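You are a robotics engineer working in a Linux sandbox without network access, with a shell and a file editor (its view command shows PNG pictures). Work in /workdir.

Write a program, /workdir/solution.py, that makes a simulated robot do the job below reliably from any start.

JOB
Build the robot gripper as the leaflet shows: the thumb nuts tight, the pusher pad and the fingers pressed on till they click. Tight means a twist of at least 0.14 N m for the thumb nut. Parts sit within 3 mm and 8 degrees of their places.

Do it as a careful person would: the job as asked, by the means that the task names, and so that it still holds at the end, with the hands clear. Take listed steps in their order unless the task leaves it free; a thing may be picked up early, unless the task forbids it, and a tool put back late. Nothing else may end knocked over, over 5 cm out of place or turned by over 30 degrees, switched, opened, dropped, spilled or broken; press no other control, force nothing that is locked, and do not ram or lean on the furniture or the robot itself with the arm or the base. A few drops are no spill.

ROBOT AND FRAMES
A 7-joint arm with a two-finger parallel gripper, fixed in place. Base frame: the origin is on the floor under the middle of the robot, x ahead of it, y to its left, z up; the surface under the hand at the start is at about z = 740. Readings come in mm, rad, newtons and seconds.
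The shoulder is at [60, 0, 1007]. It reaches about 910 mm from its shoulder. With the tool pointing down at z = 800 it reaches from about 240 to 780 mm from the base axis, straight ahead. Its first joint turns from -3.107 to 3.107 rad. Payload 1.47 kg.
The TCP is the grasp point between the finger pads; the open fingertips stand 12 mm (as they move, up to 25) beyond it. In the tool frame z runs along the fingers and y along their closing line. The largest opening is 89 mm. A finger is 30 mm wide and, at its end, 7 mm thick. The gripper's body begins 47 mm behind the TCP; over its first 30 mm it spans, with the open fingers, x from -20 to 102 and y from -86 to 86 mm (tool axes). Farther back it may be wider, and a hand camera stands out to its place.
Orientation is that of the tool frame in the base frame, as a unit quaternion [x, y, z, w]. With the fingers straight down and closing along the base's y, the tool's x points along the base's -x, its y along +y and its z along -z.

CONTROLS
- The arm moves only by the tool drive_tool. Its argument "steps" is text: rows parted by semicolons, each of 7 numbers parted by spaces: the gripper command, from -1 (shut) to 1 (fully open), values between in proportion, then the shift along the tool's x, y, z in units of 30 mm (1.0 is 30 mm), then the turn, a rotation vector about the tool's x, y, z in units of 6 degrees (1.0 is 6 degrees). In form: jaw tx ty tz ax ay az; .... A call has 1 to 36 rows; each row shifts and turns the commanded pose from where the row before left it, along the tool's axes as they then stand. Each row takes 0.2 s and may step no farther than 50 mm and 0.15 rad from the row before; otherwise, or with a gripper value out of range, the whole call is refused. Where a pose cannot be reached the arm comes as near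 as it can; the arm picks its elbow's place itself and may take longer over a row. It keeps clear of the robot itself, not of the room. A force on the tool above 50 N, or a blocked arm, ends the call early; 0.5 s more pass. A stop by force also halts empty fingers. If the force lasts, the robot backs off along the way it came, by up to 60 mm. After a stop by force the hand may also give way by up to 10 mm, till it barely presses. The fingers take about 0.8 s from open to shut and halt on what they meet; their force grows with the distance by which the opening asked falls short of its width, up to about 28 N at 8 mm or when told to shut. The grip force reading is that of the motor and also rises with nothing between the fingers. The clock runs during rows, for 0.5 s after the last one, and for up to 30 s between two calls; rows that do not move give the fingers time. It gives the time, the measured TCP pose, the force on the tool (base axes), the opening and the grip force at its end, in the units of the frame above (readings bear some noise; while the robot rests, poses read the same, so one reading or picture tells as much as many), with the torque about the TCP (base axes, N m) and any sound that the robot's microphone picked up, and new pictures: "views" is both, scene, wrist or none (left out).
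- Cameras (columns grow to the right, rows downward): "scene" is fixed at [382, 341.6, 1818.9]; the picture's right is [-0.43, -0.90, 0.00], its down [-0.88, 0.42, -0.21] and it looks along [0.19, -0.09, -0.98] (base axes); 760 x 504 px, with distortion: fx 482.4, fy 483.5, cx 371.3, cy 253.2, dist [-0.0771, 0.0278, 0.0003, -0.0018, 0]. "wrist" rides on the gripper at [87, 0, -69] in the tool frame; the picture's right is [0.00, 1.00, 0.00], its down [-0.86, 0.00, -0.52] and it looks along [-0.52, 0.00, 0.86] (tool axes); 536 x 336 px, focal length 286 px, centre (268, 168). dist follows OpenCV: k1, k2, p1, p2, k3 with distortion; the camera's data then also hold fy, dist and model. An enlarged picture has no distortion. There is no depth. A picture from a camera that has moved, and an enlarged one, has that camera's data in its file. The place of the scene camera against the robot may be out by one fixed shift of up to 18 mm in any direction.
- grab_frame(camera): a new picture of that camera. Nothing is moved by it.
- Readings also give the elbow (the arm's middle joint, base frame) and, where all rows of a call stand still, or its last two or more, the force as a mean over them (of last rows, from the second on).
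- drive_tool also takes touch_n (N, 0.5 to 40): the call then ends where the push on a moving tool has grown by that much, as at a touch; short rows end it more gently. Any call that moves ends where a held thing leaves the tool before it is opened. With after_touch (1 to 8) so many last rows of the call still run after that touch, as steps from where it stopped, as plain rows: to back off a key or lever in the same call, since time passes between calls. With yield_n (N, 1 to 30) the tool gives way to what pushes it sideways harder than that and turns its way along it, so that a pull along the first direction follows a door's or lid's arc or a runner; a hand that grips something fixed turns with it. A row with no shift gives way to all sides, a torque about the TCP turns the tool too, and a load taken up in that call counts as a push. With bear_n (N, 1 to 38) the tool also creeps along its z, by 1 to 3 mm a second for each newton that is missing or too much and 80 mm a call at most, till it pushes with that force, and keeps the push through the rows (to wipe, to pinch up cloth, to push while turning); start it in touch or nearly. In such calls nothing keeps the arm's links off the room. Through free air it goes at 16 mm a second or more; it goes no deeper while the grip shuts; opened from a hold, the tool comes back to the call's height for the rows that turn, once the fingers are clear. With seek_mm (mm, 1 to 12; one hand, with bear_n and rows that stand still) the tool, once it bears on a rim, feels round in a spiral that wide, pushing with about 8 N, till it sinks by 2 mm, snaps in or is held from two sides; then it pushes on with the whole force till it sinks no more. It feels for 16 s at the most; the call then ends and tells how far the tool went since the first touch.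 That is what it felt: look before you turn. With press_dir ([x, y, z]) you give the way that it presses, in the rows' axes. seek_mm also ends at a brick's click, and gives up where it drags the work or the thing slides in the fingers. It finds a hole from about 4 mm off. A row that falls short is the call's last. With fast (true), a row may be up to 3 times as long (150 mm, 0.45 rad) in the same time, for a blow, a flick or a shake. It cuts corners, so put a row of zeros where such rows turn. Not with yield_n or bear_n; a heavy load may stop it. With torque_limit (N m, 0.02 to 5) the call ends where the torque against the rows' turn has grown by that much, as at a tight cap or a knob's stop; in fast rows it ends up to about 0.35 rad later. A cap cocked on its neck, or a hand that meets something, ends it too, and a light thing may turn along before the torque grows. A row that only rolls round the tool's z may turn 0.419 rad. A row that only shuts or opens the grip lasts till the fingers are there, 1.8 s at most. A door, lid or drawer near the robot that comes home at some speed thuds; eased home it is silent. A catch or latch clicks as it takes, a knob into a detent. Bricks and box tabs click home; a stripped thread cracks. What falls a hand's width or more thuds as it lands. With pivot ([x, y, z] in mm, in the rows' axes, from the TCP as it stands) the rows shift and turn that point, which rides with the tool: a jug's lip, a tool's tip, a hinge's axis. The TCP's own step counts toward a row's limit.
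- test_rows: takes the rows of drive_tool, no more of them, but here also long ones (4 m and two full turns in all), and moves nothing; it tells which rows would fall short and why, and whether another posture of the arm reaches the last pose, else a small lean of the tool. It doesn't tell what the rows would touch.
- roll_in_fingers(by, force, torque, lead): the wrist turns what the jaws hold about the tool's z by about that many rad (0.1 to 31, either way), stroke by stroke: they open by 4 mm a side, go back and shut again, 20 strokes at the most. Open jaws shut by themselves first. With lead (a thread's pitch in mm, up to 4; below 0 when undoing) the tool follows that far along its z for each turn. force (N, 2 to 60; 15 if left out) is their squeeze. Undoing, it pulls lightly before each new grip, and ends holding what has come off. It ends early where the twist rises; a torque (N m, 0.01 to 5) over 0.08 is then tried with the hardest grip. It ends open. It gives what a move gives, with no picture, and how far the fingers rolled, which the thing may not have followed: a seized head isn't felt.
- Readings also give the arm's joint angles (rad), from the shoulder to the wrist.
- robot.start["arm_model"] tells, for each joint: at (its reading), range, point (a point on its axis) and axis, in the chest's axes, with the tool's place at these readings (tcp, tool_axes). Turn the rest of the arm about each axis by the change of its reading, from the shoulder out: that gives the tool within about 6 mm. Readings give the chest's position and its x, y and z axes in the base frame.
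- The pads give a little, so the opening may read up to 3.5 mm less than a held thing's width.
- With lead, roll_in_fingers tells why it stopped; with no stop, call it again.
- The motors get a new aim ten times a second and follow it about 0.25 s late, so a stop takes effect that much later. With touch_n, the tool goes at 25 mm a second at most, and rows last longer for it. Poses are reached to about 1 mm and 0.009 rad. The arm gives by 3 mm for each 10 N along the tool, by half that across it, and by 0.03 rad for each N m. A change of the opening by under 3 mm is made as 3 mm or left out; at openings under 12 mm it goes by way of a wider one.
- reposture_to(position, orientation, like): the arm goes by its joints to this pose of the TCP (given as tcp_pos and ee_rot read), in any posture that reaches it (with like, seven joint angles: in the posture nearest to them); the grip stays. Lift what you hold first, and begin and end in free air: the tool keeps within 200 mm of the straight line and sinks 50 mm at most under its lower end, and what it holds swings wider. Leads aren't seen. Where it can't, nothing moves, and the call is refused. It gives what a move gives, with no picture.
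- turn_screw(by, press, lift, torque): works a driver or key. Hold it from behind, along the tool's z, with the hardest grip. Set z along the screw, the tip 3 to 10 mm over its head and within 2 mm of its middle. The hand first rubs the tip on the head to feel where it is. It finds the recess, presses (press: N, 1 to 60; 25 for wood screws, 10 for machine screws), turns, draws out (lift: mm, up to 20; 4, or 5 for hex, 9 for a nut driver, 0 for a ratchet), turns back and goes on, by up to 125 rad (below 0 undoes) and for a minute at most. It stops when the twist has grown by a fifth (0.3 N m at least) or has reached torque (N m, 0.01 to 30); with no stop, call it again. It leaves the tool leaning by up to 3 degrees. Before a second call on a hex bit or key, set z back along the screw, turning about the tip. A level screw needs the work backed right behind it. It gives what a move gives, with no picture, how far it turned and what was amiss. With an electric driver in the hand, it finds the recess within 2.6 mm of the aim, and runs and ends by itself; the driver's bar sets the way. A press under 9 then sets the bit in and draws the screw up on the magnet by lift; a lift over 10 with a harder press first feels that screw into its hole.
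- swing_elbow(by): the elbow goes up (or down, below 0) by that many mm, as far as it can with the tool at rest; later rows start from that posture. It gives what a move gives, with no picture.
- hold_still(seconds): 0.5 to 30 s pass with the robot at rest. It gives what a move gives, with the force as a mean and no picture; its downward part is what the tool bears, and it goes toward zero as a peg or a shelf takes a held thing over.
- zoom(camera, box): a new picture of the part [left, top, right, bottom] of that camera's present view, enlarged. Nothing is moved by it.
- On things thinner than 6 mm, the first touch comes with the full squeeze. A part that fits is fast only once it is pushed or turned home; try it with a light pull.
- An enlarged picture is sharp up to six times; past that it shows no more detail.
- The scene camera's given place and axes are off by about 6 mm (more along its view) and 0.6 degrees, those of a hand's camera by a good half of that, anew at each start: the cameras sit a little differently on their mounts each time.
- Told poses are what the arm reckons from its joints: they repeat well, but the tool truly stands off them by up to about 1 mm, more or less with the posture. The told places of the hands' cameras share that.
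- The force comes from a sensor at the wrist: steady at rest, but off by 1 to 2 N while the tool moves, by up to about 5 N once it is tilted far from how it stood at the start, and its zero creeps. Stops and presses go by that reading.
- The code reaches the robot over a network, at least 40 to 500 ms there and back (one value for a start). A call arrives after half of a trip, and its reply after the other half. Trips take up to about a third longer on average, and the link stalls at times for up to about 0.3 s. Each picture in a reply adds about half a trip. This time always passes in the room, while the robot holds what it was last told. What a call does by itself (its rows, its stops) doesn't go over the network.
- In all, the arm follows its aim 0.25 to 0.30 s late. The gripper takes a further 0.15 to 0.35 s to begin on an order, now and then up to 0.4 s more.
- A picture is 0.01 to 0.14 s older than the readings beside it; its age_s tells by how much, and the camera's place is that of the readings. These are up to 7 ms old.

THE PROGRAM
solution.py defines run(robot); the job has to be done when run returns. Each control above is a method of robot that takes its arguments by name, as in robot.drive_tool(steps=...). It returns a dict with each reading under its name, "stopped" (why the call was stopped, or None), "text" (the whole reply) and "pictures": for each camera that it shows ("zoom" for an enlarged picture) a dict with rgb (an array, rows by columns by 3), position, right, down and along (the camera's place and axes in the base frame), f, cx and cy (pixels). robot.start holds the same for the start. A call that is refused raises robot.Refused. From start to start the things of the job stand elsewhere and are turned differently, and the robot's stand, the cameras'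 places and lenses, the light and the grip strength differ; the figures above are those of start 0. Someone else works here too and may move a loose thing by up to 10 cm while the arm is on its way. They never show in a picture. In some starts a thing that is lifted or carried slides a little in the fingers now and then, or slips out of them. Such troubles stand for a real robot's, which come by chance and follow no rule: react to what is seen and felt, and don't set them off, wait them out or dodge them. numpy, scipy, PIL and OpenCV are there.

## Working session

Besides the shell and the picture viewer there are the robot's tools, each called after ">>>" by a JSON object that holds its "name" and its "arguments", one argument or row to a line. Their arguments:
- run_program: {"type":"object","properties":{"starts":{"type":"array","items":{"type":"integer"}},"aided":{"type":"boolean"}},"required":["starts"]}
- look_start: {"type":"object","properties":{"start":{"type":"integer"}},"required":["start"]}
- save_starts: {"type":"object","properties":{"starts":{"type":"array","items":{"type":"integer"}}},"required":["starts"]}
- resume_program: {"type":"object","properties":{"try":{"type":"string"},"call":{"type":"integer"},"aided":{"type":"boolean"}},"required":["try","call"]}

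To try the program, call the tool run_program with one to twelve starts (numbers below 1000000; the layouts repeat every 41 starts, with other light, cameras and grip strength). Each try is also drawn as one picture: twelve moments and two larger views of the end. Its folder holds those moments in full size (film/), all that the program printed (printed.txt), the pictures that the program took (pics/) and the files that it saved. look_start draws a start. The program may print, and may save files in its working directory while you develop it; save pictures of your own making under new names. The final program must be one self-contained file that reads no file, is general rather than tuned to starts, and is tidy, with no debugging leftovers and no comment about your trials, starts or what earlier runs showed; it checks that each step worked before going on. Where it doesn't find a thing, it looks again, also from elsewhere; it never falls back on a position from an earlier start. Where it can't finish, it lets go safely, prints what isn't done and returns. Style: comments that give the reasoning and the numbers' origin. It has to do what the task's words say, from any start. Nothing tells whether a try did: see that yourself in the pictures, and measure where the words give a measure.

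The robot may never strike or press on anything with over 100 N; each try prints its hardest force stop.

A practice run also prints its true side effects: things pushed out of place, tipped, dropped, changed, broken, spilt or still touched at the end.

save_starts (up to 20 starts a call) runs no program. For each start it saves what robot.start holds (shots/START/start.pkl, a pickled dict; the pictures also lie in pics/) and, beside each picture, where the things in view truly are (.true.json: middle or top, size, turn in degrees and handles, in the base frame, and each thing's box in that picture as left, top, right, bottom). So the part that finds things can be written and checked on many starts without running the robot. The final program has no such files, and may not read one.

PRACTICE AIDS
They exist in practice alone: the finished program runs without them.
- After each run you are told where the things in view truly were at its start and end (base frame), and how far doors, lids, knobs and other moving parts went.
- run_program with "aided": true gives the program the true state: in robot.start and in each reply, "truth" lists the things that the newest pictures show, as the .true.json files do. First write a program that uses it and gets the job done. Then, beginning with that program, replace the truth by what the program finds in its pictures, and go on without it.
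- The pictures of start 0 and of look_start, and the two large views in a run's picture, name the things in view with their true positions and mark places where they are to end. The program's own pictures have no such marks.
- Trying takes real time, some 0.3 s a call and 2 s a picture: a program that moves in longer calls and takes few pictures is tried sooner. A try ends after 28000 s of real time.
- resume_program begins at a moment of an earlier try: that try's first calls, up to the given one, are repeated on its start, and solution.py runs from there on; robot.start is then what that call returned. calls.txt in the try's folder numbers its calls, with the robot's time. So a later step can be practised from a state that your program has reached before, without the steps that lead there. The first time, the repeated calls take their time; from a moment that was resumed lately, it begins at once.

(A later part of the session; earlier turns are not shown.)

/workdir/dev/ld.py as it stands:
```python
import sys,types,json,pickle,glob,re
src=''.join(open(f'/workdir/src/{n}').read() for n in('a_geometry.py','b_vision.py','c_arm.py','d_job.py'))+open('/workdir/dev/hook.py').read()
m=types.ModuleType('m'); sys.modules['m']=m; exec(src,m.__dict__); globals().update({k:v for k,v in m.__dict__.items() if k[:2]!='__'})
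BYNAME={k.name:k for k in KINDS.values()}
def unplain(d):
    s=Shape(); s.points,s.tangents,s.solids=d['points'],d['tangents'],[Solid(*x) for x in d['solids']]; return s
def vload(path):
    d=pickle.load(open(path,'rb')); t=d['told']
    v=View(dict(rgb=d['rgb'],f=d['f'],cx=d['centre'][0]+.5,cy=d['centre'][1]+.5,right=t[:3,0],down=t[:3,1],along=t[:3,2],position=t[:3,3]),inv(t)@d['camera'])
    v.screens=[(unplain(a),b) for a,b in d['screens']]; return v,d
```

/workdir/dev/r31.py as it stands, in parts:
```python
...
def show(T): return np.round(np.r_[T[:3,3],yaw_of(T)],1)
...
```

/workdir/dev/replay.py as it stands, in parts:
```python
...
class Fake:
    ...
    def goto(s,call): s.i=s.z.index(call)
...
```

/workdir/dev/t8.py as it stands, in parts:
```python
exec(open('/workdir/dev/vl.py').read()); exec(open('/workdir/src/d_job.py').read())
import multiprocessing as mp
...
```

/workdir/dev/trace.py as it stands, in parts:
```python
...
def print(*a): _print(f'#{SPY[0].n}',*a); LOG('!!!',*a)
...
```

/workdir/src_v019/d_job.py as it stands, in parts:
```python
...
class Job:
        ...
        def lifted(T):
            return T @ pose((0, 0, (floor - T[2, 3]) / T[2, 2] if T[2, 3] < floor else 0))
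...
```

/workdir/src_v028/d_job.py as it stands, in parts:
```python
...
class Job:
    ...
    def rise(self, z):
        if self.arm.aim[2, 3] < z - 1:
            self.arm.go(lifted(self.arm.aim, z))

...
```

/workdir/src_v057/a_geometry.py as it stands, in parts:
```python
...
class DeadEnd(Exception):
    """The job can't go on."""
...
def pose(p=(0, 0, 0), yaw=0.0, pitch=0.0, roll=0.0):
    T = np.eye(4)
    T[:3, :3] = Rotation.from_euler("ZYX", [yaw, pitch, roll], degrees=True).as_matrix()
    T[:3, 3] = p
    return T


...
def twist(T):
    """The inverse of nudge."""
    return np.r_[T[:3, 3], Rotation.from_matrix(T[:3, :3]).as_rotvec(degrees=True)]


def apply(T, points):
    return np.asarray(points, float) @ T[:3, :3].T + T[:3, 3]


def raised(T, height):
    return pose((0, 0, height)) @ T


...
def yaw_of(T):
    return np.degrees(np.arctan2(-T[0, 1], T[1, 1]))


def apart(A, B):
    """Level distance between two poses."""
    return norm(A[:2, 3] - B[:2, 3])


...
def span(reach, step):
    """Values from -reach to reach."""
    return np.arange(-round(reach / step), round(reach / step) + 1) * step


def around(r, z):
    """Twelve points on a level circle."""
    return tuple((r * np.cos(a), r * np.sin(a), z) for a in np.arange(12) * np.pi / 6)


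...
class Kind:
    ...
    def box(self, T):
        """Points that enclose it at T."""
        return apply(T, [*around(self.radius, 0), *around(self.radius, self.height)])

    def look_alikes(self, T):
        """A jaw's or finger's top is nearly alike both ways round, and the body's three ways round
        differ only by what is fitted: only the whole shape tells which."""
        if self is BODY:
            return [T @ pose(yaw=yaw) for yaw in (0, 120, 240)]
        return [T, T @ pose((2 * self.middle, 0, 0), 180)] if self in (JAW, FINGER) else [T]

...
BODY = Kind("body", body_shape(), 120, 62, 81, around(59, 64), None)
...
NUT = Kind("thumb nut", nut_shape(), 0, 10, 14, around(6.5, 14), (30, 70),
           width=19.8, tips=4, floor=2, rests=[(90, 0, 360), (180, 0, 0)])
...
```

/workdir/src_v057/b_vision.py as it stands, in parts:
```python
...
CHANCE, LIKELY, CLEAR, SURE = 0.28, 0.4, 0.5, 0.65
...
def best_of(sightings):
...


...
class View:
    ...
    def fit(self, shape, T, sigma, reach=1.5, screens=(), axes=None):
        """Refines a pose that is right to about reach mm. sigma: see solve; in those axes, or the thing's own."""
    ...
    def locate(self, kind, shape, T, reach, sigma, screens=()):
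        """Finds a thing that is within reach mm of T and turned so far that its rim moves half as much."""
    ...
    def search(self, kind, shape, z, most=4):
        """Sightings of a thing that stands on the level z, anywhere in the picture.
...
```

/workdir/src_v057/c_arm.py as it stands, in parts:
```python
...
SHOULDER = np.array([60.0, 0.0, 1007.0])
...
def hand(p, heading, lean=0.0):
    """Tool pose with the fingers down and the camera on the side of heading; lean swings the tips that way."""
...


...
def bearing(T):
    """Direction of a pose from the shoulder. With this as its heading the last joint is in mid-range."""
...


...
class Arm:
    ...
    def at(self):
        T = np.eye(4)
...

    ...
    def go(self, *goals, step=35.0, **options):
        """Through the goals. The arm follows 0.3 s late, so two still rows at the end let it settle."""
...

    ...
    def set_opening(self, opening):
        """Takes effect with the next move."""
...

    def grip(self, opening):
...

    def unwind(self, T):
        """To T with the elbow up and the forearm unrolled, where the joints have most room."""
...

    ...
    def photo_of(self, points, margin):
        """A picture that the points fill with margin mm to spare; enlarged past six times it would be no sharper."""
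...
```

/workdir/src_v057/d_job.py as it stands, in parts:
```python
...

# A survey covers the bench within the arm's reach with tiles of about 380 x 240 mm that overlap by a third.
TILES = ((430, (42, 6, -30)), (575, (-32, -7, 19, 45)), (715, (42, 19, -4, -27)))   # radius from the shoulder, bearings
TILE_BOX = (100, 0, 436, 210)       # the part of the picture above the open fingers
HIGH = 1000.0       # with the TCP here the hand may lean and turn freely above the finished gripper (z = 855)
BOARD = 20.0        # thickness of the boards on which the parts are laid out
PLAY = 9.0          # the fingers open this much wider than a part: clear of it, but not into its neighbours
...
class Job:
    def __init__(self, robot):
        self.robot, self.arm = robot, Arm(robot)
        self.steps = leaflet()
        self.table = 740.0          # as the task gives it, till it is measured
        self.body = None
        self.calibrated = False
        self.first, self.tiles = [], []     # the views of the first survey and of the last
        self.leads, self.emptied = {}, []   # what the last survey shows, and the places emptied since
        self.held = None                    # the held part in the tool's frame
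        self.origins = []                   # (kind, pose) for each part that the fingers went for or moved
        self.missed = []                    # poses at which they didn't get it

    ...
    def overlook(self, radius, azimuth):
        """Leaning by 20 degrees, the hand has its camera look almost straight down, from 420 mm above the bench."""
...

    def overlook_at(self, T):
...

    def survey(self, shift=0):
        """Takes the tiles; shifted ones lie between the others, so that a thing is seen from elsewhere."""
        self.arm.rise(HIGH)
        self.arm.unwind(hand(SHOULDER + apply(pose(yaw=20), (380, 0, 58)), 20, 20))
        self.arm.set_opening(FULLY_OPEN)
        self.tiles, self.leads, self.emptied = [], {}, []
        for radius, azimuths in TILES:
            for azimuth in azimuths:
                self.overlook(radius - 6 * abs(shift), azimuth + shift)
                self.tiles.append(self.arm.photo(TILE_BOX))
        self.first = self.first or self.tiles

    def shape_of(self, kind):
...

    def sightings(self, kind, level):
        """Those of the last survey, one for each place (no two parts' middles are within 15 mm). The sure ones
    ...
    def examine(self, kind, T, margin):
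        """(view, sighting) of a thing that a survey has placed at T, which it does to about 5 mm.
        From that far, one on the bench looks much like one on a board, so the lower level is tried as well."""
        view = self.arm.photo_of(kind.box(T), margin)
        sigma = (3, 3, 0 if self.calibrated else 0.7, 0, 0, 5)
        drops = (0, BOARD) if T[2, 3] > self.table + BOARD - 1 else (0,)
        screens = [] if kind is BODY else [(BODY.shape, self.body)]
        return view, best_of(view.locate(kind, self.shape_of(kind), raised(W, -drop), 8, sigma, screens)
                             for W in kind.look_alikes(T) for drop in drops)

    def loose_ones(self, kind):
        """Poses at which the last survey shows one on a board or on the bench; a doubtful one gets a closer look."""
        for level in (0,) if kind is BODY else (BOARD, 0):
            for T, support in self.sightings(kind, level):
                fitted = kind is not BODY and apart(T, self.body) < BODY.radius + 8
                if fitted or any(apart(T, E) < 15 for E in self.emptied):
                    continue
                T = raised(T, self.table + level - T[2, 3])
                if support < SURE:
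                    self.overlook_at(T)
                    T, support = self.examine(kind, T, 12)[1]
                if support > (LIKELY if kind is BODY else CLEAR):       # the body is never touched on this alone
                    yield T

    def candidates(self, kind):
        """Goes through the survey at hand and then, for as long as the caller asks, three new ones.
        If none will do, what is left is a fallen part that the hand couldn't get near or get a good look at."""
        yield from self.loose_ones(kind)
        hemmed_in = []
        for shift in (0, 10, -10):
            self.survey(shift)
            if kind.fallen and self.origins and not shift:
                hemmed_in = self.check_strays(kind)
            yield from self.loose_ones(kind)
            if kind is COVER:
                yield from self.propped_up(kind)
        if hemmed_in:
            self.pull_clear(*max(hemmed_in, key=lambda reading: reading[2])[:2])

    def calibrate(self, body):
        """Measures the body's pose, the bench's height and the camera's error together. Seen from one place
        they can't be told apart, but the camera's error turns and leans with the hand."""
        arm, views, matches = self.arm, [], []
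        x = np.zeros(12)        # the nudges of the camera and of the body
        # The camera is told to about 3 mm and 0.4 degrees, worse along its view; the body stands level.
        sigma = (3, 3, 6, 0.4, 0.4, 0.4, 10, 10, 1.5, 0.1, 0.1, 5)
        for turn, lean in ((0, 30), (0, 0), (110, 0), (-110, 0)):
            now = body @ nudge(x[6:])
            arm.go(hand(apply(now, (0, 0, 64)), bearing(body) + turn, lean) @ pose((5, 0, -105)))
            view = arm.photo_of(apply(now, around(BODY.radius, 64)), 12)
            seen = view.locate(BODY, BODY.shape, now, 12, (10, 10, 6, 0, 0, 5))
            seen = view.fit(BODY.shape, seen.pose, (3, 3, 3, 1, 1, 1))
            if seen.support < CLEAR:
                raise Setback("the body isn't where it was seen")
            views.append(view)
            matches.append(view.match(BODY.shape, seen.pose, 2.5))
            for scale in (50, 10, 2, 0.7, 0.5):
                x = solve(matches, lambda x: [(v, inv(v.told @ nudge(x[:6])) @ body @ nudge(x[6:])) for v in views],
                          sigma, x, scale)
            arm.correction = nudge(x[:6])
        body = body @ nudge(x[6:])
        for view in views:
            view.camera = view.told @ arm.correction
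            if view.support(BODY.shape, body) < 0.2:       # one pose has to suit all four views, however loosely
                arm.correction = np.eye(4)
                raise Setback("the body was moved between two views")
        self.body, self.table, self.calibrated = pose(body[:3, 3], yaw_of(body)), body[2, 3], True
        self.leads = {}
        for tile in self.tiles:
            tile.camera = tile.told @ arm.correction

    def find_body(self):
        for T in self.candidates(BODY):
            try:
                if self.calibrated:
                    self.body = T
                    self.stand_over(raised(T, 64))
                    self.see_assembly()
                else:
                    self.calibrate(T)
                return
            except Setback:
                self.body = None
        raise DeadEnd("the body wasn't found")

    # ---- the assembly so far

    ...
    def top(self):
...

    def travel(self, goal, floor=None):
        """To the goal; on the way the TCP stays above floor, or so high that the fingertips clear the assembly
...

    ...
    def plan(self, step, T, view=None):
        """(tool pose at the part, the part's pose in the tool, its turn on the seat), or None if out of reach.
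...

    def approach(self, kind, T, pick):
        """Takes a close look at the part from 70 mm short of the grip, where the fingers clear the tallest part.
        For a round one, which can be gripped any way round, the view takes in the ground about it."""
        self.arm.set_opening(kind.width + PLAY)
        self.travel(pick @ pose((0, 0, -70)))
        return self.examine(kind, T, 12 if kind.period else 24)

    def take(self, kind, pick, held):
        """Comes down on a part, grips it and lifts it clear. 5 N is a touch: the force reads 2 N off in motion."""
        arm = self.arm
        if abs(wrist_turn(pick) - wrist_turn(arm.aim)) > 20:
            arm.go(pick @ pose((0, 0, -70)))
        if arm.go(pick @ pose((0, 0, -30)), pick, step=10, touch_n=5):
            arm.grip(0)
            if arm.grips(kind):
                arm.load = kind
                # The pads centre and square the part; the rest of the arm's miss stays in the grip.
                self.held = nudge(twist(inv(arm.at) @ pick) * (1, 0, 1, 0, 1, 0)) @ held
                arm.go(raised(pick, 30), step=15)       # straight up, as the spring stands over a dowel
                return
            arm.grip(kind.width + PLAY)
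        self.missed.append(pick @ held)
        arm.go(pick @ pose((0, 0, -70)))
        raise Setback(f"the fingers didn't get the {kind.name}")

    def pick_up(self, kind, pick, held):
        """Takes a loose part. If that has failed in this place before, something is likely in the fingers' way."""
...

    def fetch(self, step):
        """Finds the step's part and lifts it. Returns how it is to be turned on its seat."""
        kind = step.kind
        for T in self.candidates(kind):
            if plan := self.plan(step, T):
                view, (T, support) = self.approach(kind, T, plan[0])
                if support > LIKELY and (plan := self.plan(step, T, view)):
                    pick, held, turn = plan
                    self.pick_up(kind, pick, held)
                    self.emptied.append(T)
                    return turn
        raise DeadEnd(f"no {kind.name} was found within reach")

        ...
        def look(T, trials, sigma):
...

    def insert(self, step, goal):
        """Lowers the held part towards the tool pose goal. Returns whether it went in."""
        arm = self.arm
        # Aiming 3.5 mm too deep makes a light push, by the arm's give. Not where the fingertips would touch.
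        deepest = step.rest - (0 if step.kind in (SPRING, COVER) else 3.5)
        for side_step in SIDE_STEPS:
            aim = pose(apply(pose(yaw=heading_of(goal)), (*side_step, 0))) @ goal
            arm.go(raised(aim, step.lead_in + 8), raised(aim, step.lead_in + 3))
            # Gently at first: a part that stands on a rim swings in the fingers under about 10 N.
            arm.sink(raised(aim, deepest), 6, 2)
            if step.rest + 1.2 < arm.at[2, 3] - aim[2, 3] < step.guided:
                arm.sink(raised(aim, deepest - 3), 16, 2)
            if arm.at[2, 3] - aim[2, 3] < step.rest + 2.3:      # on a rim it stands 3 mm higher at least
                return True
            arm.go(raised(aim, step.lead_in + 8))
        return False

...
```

```bash
cd /workdir && grep -h "^cal " runs/0[2-5]*/trace.txt | python3 -c "
import sys,re,numpy as np
v=np.array([re.search(r'\[(.*?)\]',l)[1].split() for l in sys.stdin],float); print(len(v),v.std(0).round(2),v.min(0),v.max(0))"
python3 - <<'E'
p='/workdir/src/d_job.py'; s=open(p).read()
def rep(a,b):
    global s
    assert s.count(a)==1,(s.count(a),a); s=s.replace(a,b)
rep('''# A survey covers the bench within the arm's reach with tiles of about 380 x 240 mm that overlap by a third.
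TILES = ((430, (42, 6, -30)), (575, (-32, -7, 19, 45)), (715, (42, 19, -4, -27)))   # radius from the shoulder, bearings
''','''# The kit is laid out on both sides of the body. A survey covers 550 mm to each side with tiles of about
# 380 x 240 mm that overlap by a third; each is given by its radius from the shoulder and its bearing from the body's.
TILES = ((430, (36, 0, -36)), (575, (-38, -13, 13, 38)), (715, (30, 10, -10, -30)))
''')
rep('''        self.calibrated = False
        self.first,''','''        self.calibrated = False
        # The bearing of the work: where the fixed camera is aimed, till the body is found.
        eye, along = (np.array(robot.start["pictures"]["scene"][key]) for key in ("position", "along"))
        self.middle = bearing(pose(eye + along * (self.table - eye[2]) / along[2]))
        self.first,''')
rep('''        """Takes the tiles; shifted ones lie between the others, so that a thing is seen from elsewhere."""
        self.arm.rise(HIGH)
        self.arm.unwind(hand(SHOULDER + apply(pose(yaw=20), (380, 0, 58)), 20, 20))
''','''        """Takes the tiles; shifted ones lie between the others, so that a thing is seen from elsewhere.
        Till the body is found they stay near the middle, as the bench may end at a wall."""
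        spread = 1 if self.calibrated else 0.4
        self.arm.rise(HIGH)
        self.arm.unwind(hand(SHOULDER + apply(pose(yaw=self.middle), (380, 0, 58)), self.middle, 20))
''')
rep('''                self.overlook(radius - 6 * abs(shift), azimuth + shift)
''','''                self.overlook(radius - 6 * abs(shift), self.middle + spread * azimuth + shift)
''')
rep('''        view = self.arm.photo_of(kind.box(T), margin)
        sigma = (3, 3, 0 if self.calibrated else 0.7, 0, 0, 5)
        drops = (0, BOARD) if T[2, 3] > self.table + BOARD - 1 else (0,)
        screens = [] if kind is BODY else [(BODY.shape, self.body)]
        return view, best_of(view.locate(kind, self.shape_of(kind), raised(W, -drop), 8, sigma, screens)
                             for W in kind.look_alikes(T) for drop in drops)

    def loose_ones(self, kind):
        """Poses at which the last survey shows one on a board or on the bench; a doubtful one gets a closer look."""
        for level in (0,) if kind is BODY else (BOARD, 0):
            for T, support in self.sightings(kind, level):
                fitted = kind is not BODY and apart(T, self.body) < BODY.radius + 8
                if fitted or any(apart(T, E) < 15 for E in self.emptied):
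                    continue
                T = raised(T, self.table + level - T[2, 3])
                if support < SURE:
                    self.overlook_at(T)
                    T, support = self.examine(kind, T, 12)[1]
                if support > (LIKELY if kind is BODY else CLEAR):       # the body is never touched on this alone
                    yield T

    def candidates(self, kind):
        """Goes through the survey at hand and then, for as long as the caller asks, three new ones.
''','''        view = self.arm.photo_of(kind.box(T), margin)
        drops = (0, BOARD) if T[2, 3] > self.table + BOARD - 1 else (0,)
        screens = [] if kind is BODY else [(BODY.shape, self.body)]
        return view, best_of(view.locate(kind, self.shape_of(kind), raised(W, -drop), 8, (3, 3, 0, 0, 0, 5), screens)
                             for W in kind.look_alikes(T) for drop in drops)

    def see_bare_body(self, T):
        """Like examine, for a camera that isn't calibrated yet. Its told place may be out by 15 mm and more
        along its view, and the body then seems as much higher or lower."""
        view = self.arm.photo_of(apply(T, around(BODY.radius, 64)), 12)
        seen = best_of(view.locate(BODY, BODY.shape, raised(T, z), 12, (10, 10, 6, 0, 0, 5)) for z in span(16, 8))
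        return view, view.fit(BODY.shape, seen.pose, (3, 3, 3, 1, 1, 1))

    def borne_out(self, kind, T):
        """The pose of a doubtful thing, if closer looks from above and from 12 degrees aside agree on it.
        The leaflet's drawings of parts stand high above the bench, and so seem to shift between the two."""
        self.overlook_at(T)
        if not self.calibrated:
            T, support = self.see_bare_body(T)[1]
            return T if support > CLEAR else None
        T, support = self.examine(kind, T, 12)[1]
        if support < (LIKELY if kind is BODY else CLEAR):       # the body is never touched on this alone
            return None
        self.overlook(apart(T, pose(SHOULDER)), bearing(T) + np.copysign(12, self.middle - bearing(T)))
        return T if self.examine(kind, T, 12)[1].support > LIKELY else None

    def loose_ones(self, kind):
        """Poses at which the last survey shows one on a board or on the bench."""
        for level in (0, 12, -12) if not self.calibrated else (0,) if kind is BODY else (BOARD, 0):
            for T, support in self.sightings(kind, level):
                fitted = kind is not BODY and apart(T, self.body) < BODY.radius + 8
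                if fitted or any(apart(T, E) < 15 for E in self.emptied):
                    continue
                T = raised(T, self.table + level - T[2, 3])
                if support > SURE or (T := self.borne_out(kind, T)) is not None:
                    yield T

    def candidates(self, kind):
        """Goes through the survey at hand and then, for as long as the caller asks, four new ones.
''')
rep('''        for shift in (0, 10, -10):
''','''        for shift in (0, 10, -10, 0):
''')
rep('''        arm, views, matches = self.arm, [], []
''','''        arm, views, matches = self.arm, [], []
        body = pose((*body[:2, 3], self.table), yaw_of(body))
''')
rep('''        # The camera is told to about 3 mm and 0.4 degrees, worse along its view; the body stands level.
''','''        # The camera is told to about 3 mm and 0.4 degrees, worse along its view; the body stands level.
''')
rep('''            view = arm.photo_of(apply(now, around(BODY.radius, 64)), 12)
            seen = view.locate(BODY, BODY.shape, now, 12, (10, 10, 6, 0, 0, 5))
            seen = view.fit(BODY.shape, seen.pose, (3, 3, 3, 1, 1, 1))
            if seen.support < CLEAR:
                raise''','''            view, seen = self.see_bare_body(now)
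            if seen.support < CLEAR:
                raise''')
rep('''        self.leads = {}
        for tile in self.tiles:
            tile.camera = tile.told @ arm.correction
''','''        self.middle, self.first, self.tiles, self.leads = bearing(body), [], [], {}
''')
rep('''            if view.support(BODY.shape, body) < 0.2:       # one pose has to suit all four views, however loosely
                arm.correction = np.eye(4)
''','''            if view.support(BODY.shape, body) < 0.2:       # one pose has to suit all four views, however loosely
''')
rep('''            except Setback:
                self.body = None
        raise DeadEnd("the body wasn't found")''','''            except Setback:
                self.body = None
                if not self.calibrated:
                    self.arm.correction = np.eye(4)
        raise DeadEnd("the body wasn't found")''')
rep('''    def approach(self, kind, T, pick):
        """Takes a close look at the part from 70 mm short of the grip, where the fingers clear the tallest part.
        For a round one, which can be gripped any way round, the view takes in the ground about it."""
        self.arm.set_opening(kind.width + PLAY)
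        self.travel(pick @ pose((0, 0, -70)))
''','''    def short_of(self, pick):
        """70 mm short of a grip the fingers clear the tallest loose part; by the body they have to clear that."""
        return lifted(pick @ pose((0, 0, -70)), self.top() + 45 if apart(pick, self.body) < BODY.radius + 50 else 0)

    def approach(self, kind, T, pick):
        """Takes a close look at the part from short of the grip. For a round one, which can be gripped
        any way round, the view takes in the ground about it."""
        self.arm.set_opening(kind.width + PLAY)
        self.travel(self.short_of(pick))
''')
rep('''> 20:
            arm.go(pick @ pose((0, 0, -70)))''','''> 20:
            arm.go(self.short_of(pick))''')
rep('''        self.missed.append(pick @ held)
        arm.go(pick @ pose((0, 0, -70)))''','''        self.missed.append(pick @ held)
        arm.go(self.short_of(pick))''')
rep('''                view, (T, support) = self.approach(kind, T, plan[0])
                if support > LIKELY and (plan := self.plan(step, T, view)):
                    pick, held, turn = plan
                    self.pick_up(kind, pick, held)
                    self.emptied.append(T)
                    return turn
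''','''                view, seen = self.approach(kind, T, plan[0])
                if seen.support > LIKELY and (plan := self.plan(step, seen.pose, view)):
                    pick, held, turn = plan
                    self.pick_up(kind, pick, held)
                    self.emptied.append(seen.pose)
                    return turn
                self.origins.append((kind, T))      # it may be one that has fallen, and is then looked at as such
''')
rep('''    def insert(self, step, goal):
''','''    def is_caught(self):
        """Whether the held part resists a move of 1.5 mm to each side. The arm then pushes with 2 to 3 N,
        which the body bears."""
        arm, middle, forces = self.arm, self.arm.at, []
        for y in (1.5, -1.5, 0):
            arm.go(middle @ pose((0, y, 0)), touch_n=8)
            forces.append(np.array(arm.reading["ft_force"]))
        return norm(forces[0] - forces[1]) > 2

    def insert(self, step, goal):
''')
rep('''            if arm.at[2, 3] - aim[2, 3] < step.rest + 2.3:      # on a rim it stands 3 mm higher at least
                return True
''','''            # On a rim a part stands 6 mm higher at least, but a nut on its stud's tip only 3, so that is felt for.
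            if arm.at[2, 3] - aim[2, 3] < step.rest + 2.3 and (step.kind is not NUT or self.is_caught()):
                return True
''')
open(p,'w').write(s)
E
awk 'length>120{print FILENAME": "FNR}' src/*.py
cat > dev/cover.py <<'E'
exec(open('/workdir/dev/ld.py').read())
import os
def cams(middle,spread,shift=0):
    for r,azs in TILES:
        for a in azs:
            az=middle+spread*a+shift; rr=r-6*abs(shift)
            T=hand(SHOULDER+apply(pose(yaw=az),(min(rr,720)-58,0,58)),az,20)
            C=np.eye(4); C[:3,:3]=np.column_stack([(0,1,0),(-.856,0,-.517),(-.517,0,.856)]); C[:3,3]=(87,0,-69); yield T@C
def margin(C,o):
    r=62 if o['name'] in('gripper cover','gripper body') else max(o['size'][:2])/2
    P=np.vstack([np.array(around(r,z))+[*o['centre'][:2],0] for z in (o['foot_top_z'][0]+(64 if 'body' in o['name'] else 0),o['foot_top_z'][1])])
    q=apply(inv(C),P); uv=(268,168)+286*q[:,:2]/q[:,2:]
    return min((uv-(100,0)).min(),((436,210)-uv).min())*1.4
for s in sorted(map(int,os.listdir('shots'))):
    d=pickle.load(open(f'shots/{s}/start.pkl','rb')); t=json.load(open(f'shots/{s}/pics/000_scene.true.json'))
    t=[o for o in (t if isinstance(t,list) else t['things']) if 'board' not in o['name'] and 'leaflet' not in o['name']]
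    B=[o for o in t if 'body' in o['name']]
    if not B: print(s,'no body'); continue
    sc=d['pictures']['scene']; e,al=np.array(sc['position']),np.array(sc['along']); m0=bearing(pose(e+al*(740-e[2])/al[2])); m=bearing(pose(B[0]['centre']))
    worst=sorted((round(max(margin(C,o) for C in cams(m,1))),o['name'][-6:]) for o in t if o is not B[0])[:3]
    print(s,round(m0-m),'body',[round(max(margin(C,B[0]) for C in cams(m0,.4,sh))) for sh in (0,10,-10)],worst)
E
python3 dev/cover.py
```

```text
72 [2.22 1.98 3.85 0.19 0.27 0.36] [-3.93 -4.48 -9.88 -0.52 -0.6  -1.08] [6.27 3.34 8.74 0.34 0.56 1.13]
0 16 body [44, -15, 5] [(-10, ' cover'), (52, 'se jaw'), (58, 'finger')]
1 4 body [-5, 62, 62] [(47, 'piston'), (55, 'se jaw'), (57, 'se jaw')]
2 8 body [48, 17, 22] [(56, 'finger'), (57, ' cover'), (65, 'mb nut')]
3 8 body [63, -3, 9] [(21, ' cover'), (58, 'se jaw'), (58, 'sleeve')]
4 -11 body [2, 41, 39] [(17, ' cover'), (54, 'se jaw'), (54, 'spring')]
5 6 body [-2, 64, 64] [(14, ' cover'), (49, 'se jaw'), (61, 'finger')]
6 4 body [65, 5, 10] [(45, 'se jaw'), (47, 'se jaw'), (61, 'sleeve')]
7 1 body [48, -6, -6] [(28, ' cover'), (60, 'finger'), (66, 'se jaw')]
8 4 body [34, 44, 45] [(35, ' cover'), (54, 'piston'), (56, 'sleeve')]
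9 6 body [19, 57, 57] [(41, ' cover'), (62, 'se jaw'), (66, 'spring')]
10 3 body [7, 37, 37] [(43, ' cover'), (46, 'finger'), (51, 'finger')]
11 9 body [55, 7, 24] [(35, ' cover'), (51, 'piston'), (54, 'se jaw')]
12 -2 body [-4, 62, 62] [(37, 'piston'), (58, 'sleeve'), (64, ' cover')]
13 11 body [49, 3, 3] [(12, ' cover'), (36, 'finger'), (44, 'finger')]
14 4 body [69, 1, 6] [(15, ' cover'), (56, 'finger'), (56, 'se jaw')]
15 17 body [26, 57, 50] [(28, 'finger'), (41, ' cover'), (52, 'se jaw')]
16 3 body [20, 57, 58] [(52, ' cover'), (53, 'piston'), (63, 'se jaw')]
17 8 body [66, -10, 0] [(26, ' cover'), (63, 'se jaw'), (66, 'se jaw')]
18 10 body [46, 20, 34] [(29, 'piston'), (57, 'finger'), (63, 'se jaw')]
19 -13 body [42, 3, -3] [(52, 'se jaw'), (58, 'piston'), (59, 'finger')]
20 6 body [65, -2, -12] [(39, 'piston'), (42, 'se jaw'), (60, 'finger')]
21 5 body [26, 50, 47] [(40, 'piston'), (49, ' cover'), (55, 'se jaw')]
22 6 body [64, 14, 2] [(42, ' cover'), (55, 'finger'), (57, 'piston')]
23 7 body [-13, 47, 47] [(12, ' cover'), (46, 'se jaw'), (49, 'finger')]
24 8 body [50, -3, -3] [(38, ' cover'), (43, 'se jaw'), (51, 'finger')]
25 3 body [31, 50, 42] [(10, 'finger'), (22, 'finger'), (47, ' cover')]
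26 9 body [14, 59, 56] [(4, 'finger'), (34, 'finger'), (44, 'piston')]
27 1 body [67, 5, -1] [(40, ' cover'), (59, 'se jaw'), (63, 'mb nut')]
28 9 body [38, 11, 10] [(21, ' cover'), (55, 'finger'), (59, 'sleeve')]
29 6 body [11, 29, 29] [(36, 'piston'), (44, 'se jaw'), (62, ' cover')]
30 -10 body [33, 13, 13] [(13, ' cover'), (45, 'se jaw'), (47, 'finger')]
31 1 body [71, -11, -10] [(15, ' cover'), (60, 'se jaw'), (62, 'sleeve')]
32 6 body [29, 37, 47] [(10, ' cover'), (51, 'se jaw'), (56, 'sleeve')]
33 11 body [51, 17, 27] [(7, ' cover'), (44, 'se jaw'), (65, 'finger')]
34 3 body [39, 33, 33] [(8, ' cover'), (46, 'finger'), (50, 'se jaw')]
35 6 body [43, 32, 34] [(47, 'se jaw'), (48, ' cover'), (58, 'spring')]
36 5 body [5, 37, 37] [(56, 'finger'), (56, 'piston'), (63, 'sleeve')]
37 6 body [3, 70, 69] [(-21, 'finger'), (18, 'finger'), (36, 'piston')]
38 15 body [18, 52, 52] [(52, 'finger'), (56, 'se jaw'), (58, 'se jaw')]
39 1 body [58, 7, 8] [(40, 'se jaw'), (48, 'finger'), (55, ' cover')]
40 2 body [20, 28, 27] [(43, 'se jaw'), (61, ' cover'), (66, 'se jaw')]
72 5 body [66, -4, -3] [(16, ' cover'), (61, 'se jaw'), (62, 'sleeve')]
76 1 body [42, 28, 29] [(47, 'se jaw'), (48, ' cover'), (58, 'spring')]
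113 9 body [70, -11, -12] [(16, ' cover'), (61, 'se jaw'), (62, 'sleeve')]
117 5 body [44, 34, 35] [(46, 'se jaw'), (48, ' cover'), (58, 'spring')]
```

```bash
cd /workdir && sed -i 's/arm.go(middle @ pose((0, y, 0)), touch_n=8)/arm.go(middle @ pose((0, y, 0)), touch_n=20)/' src/d_job.py && cat > dev/u31.py <<'E'
exec(open('/workdir/dev/replay.py').read().split("\nif __name__")[0])
r=Fake('058_start31',31); job=Job(r); print('middle',job.middle); job.survey()
for lv in (0,12,-12): print(lv,[(show(s.pose).tolist(),round(s.support,2)) for s in job.sightings(BODY,lv)])
T=job.sightings(BODY,0)[0].pose
for call in (25,51,76,78):
    r.goto(call); v,s=job.see_bare_body(T); print(call,show(s.pose),round(s.support,2))
r.goto(51); print(show(job.borne_out(BODY,T)))
# the whole calibration on another start's pictures
r=Fake('058_start32',32); job=Job(r); job.find_body(); print(show(job.body),twist(job.arm.correction).round(2),job.middle,len(job.tiles),len(job.first))
for s in job.steps[:8]: s.done=True
r.loud=True; r.goto(445); print(job.borne_out(NUT,pose((823.6,-32.5,761))))
print(job.is_caught())
for p in ((515,-26,741),(616,-290,761)): print(job.short_of(job.plan(job.steps[8],pose(p))[0])[:3,3])
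E
python3 dev/u31.py; cat src/[a-z]_*.py > solution.py; python3 -m py_compile solution.py; md5sum solution.py
```

```text
middle 6.4694784483706025
0 [([648.1, 45.8, 740.2, 126.6], 0.67)]
12 [([648.8, 51.8, 752.1, -113.7], 0.88)]
-12 [([647.3, 38.7, 728.1, 126.7], 0.47), ([643.3, 56.7, 728.0, 8.7], 0.41)]
25 [645.8  50.4 753.9 126.3] 0.99
51 [648.3  51.6 753.4 126.3] 1.0
76 [648.3  51.5 753.2 126.3] 1.0
78 [646.   50.6 754.  126.3] 1.0
[648.3  51.6 753.4 126.3]
[459.9  17.9 741.   27.5] [-1.4  -4.09 -0.86  0.37  0.37  0.37] 2.5594892267307268 0 0
  drive 5 [ 458.   13. 1000.] -107 [-0. -0. -1.] {} 402
  drive 19 [ 721.  -28. 1065.] -2 [ 0.34 -0.01 -0.94] {} 571
  zoom call 445 497 [779.3, -31.0, 1160.4] mine [ 780.  -31. 1160.]
  drive 7 [ 712.  116. 1065.] 10 [ 0.34  0.06 -0.94] {} 571
  zoom call 447 499 [877.1, -27.9, 928.8] mine [ 769.  127. 1160.]
None
  drive 3 [ 712.  115. 1065.] 10 [ 0.34  0.06 -0.94] {'touch_n': 20} 571
  drive 3 [ 711.  118. 1065.] 10 [ 0.34  0.06 -0.94] {'touch_n': 20} 571
  drive 3 [ 712.  116. 1065.] 10 [ 0.34  0.06 -0.94] {'touch_n': 20} 571
False
[515.   -26.   883.97]
[ 616.  -290.   859.9]
6d07388698c611ce8b6087790df3c10d  solution.py
```

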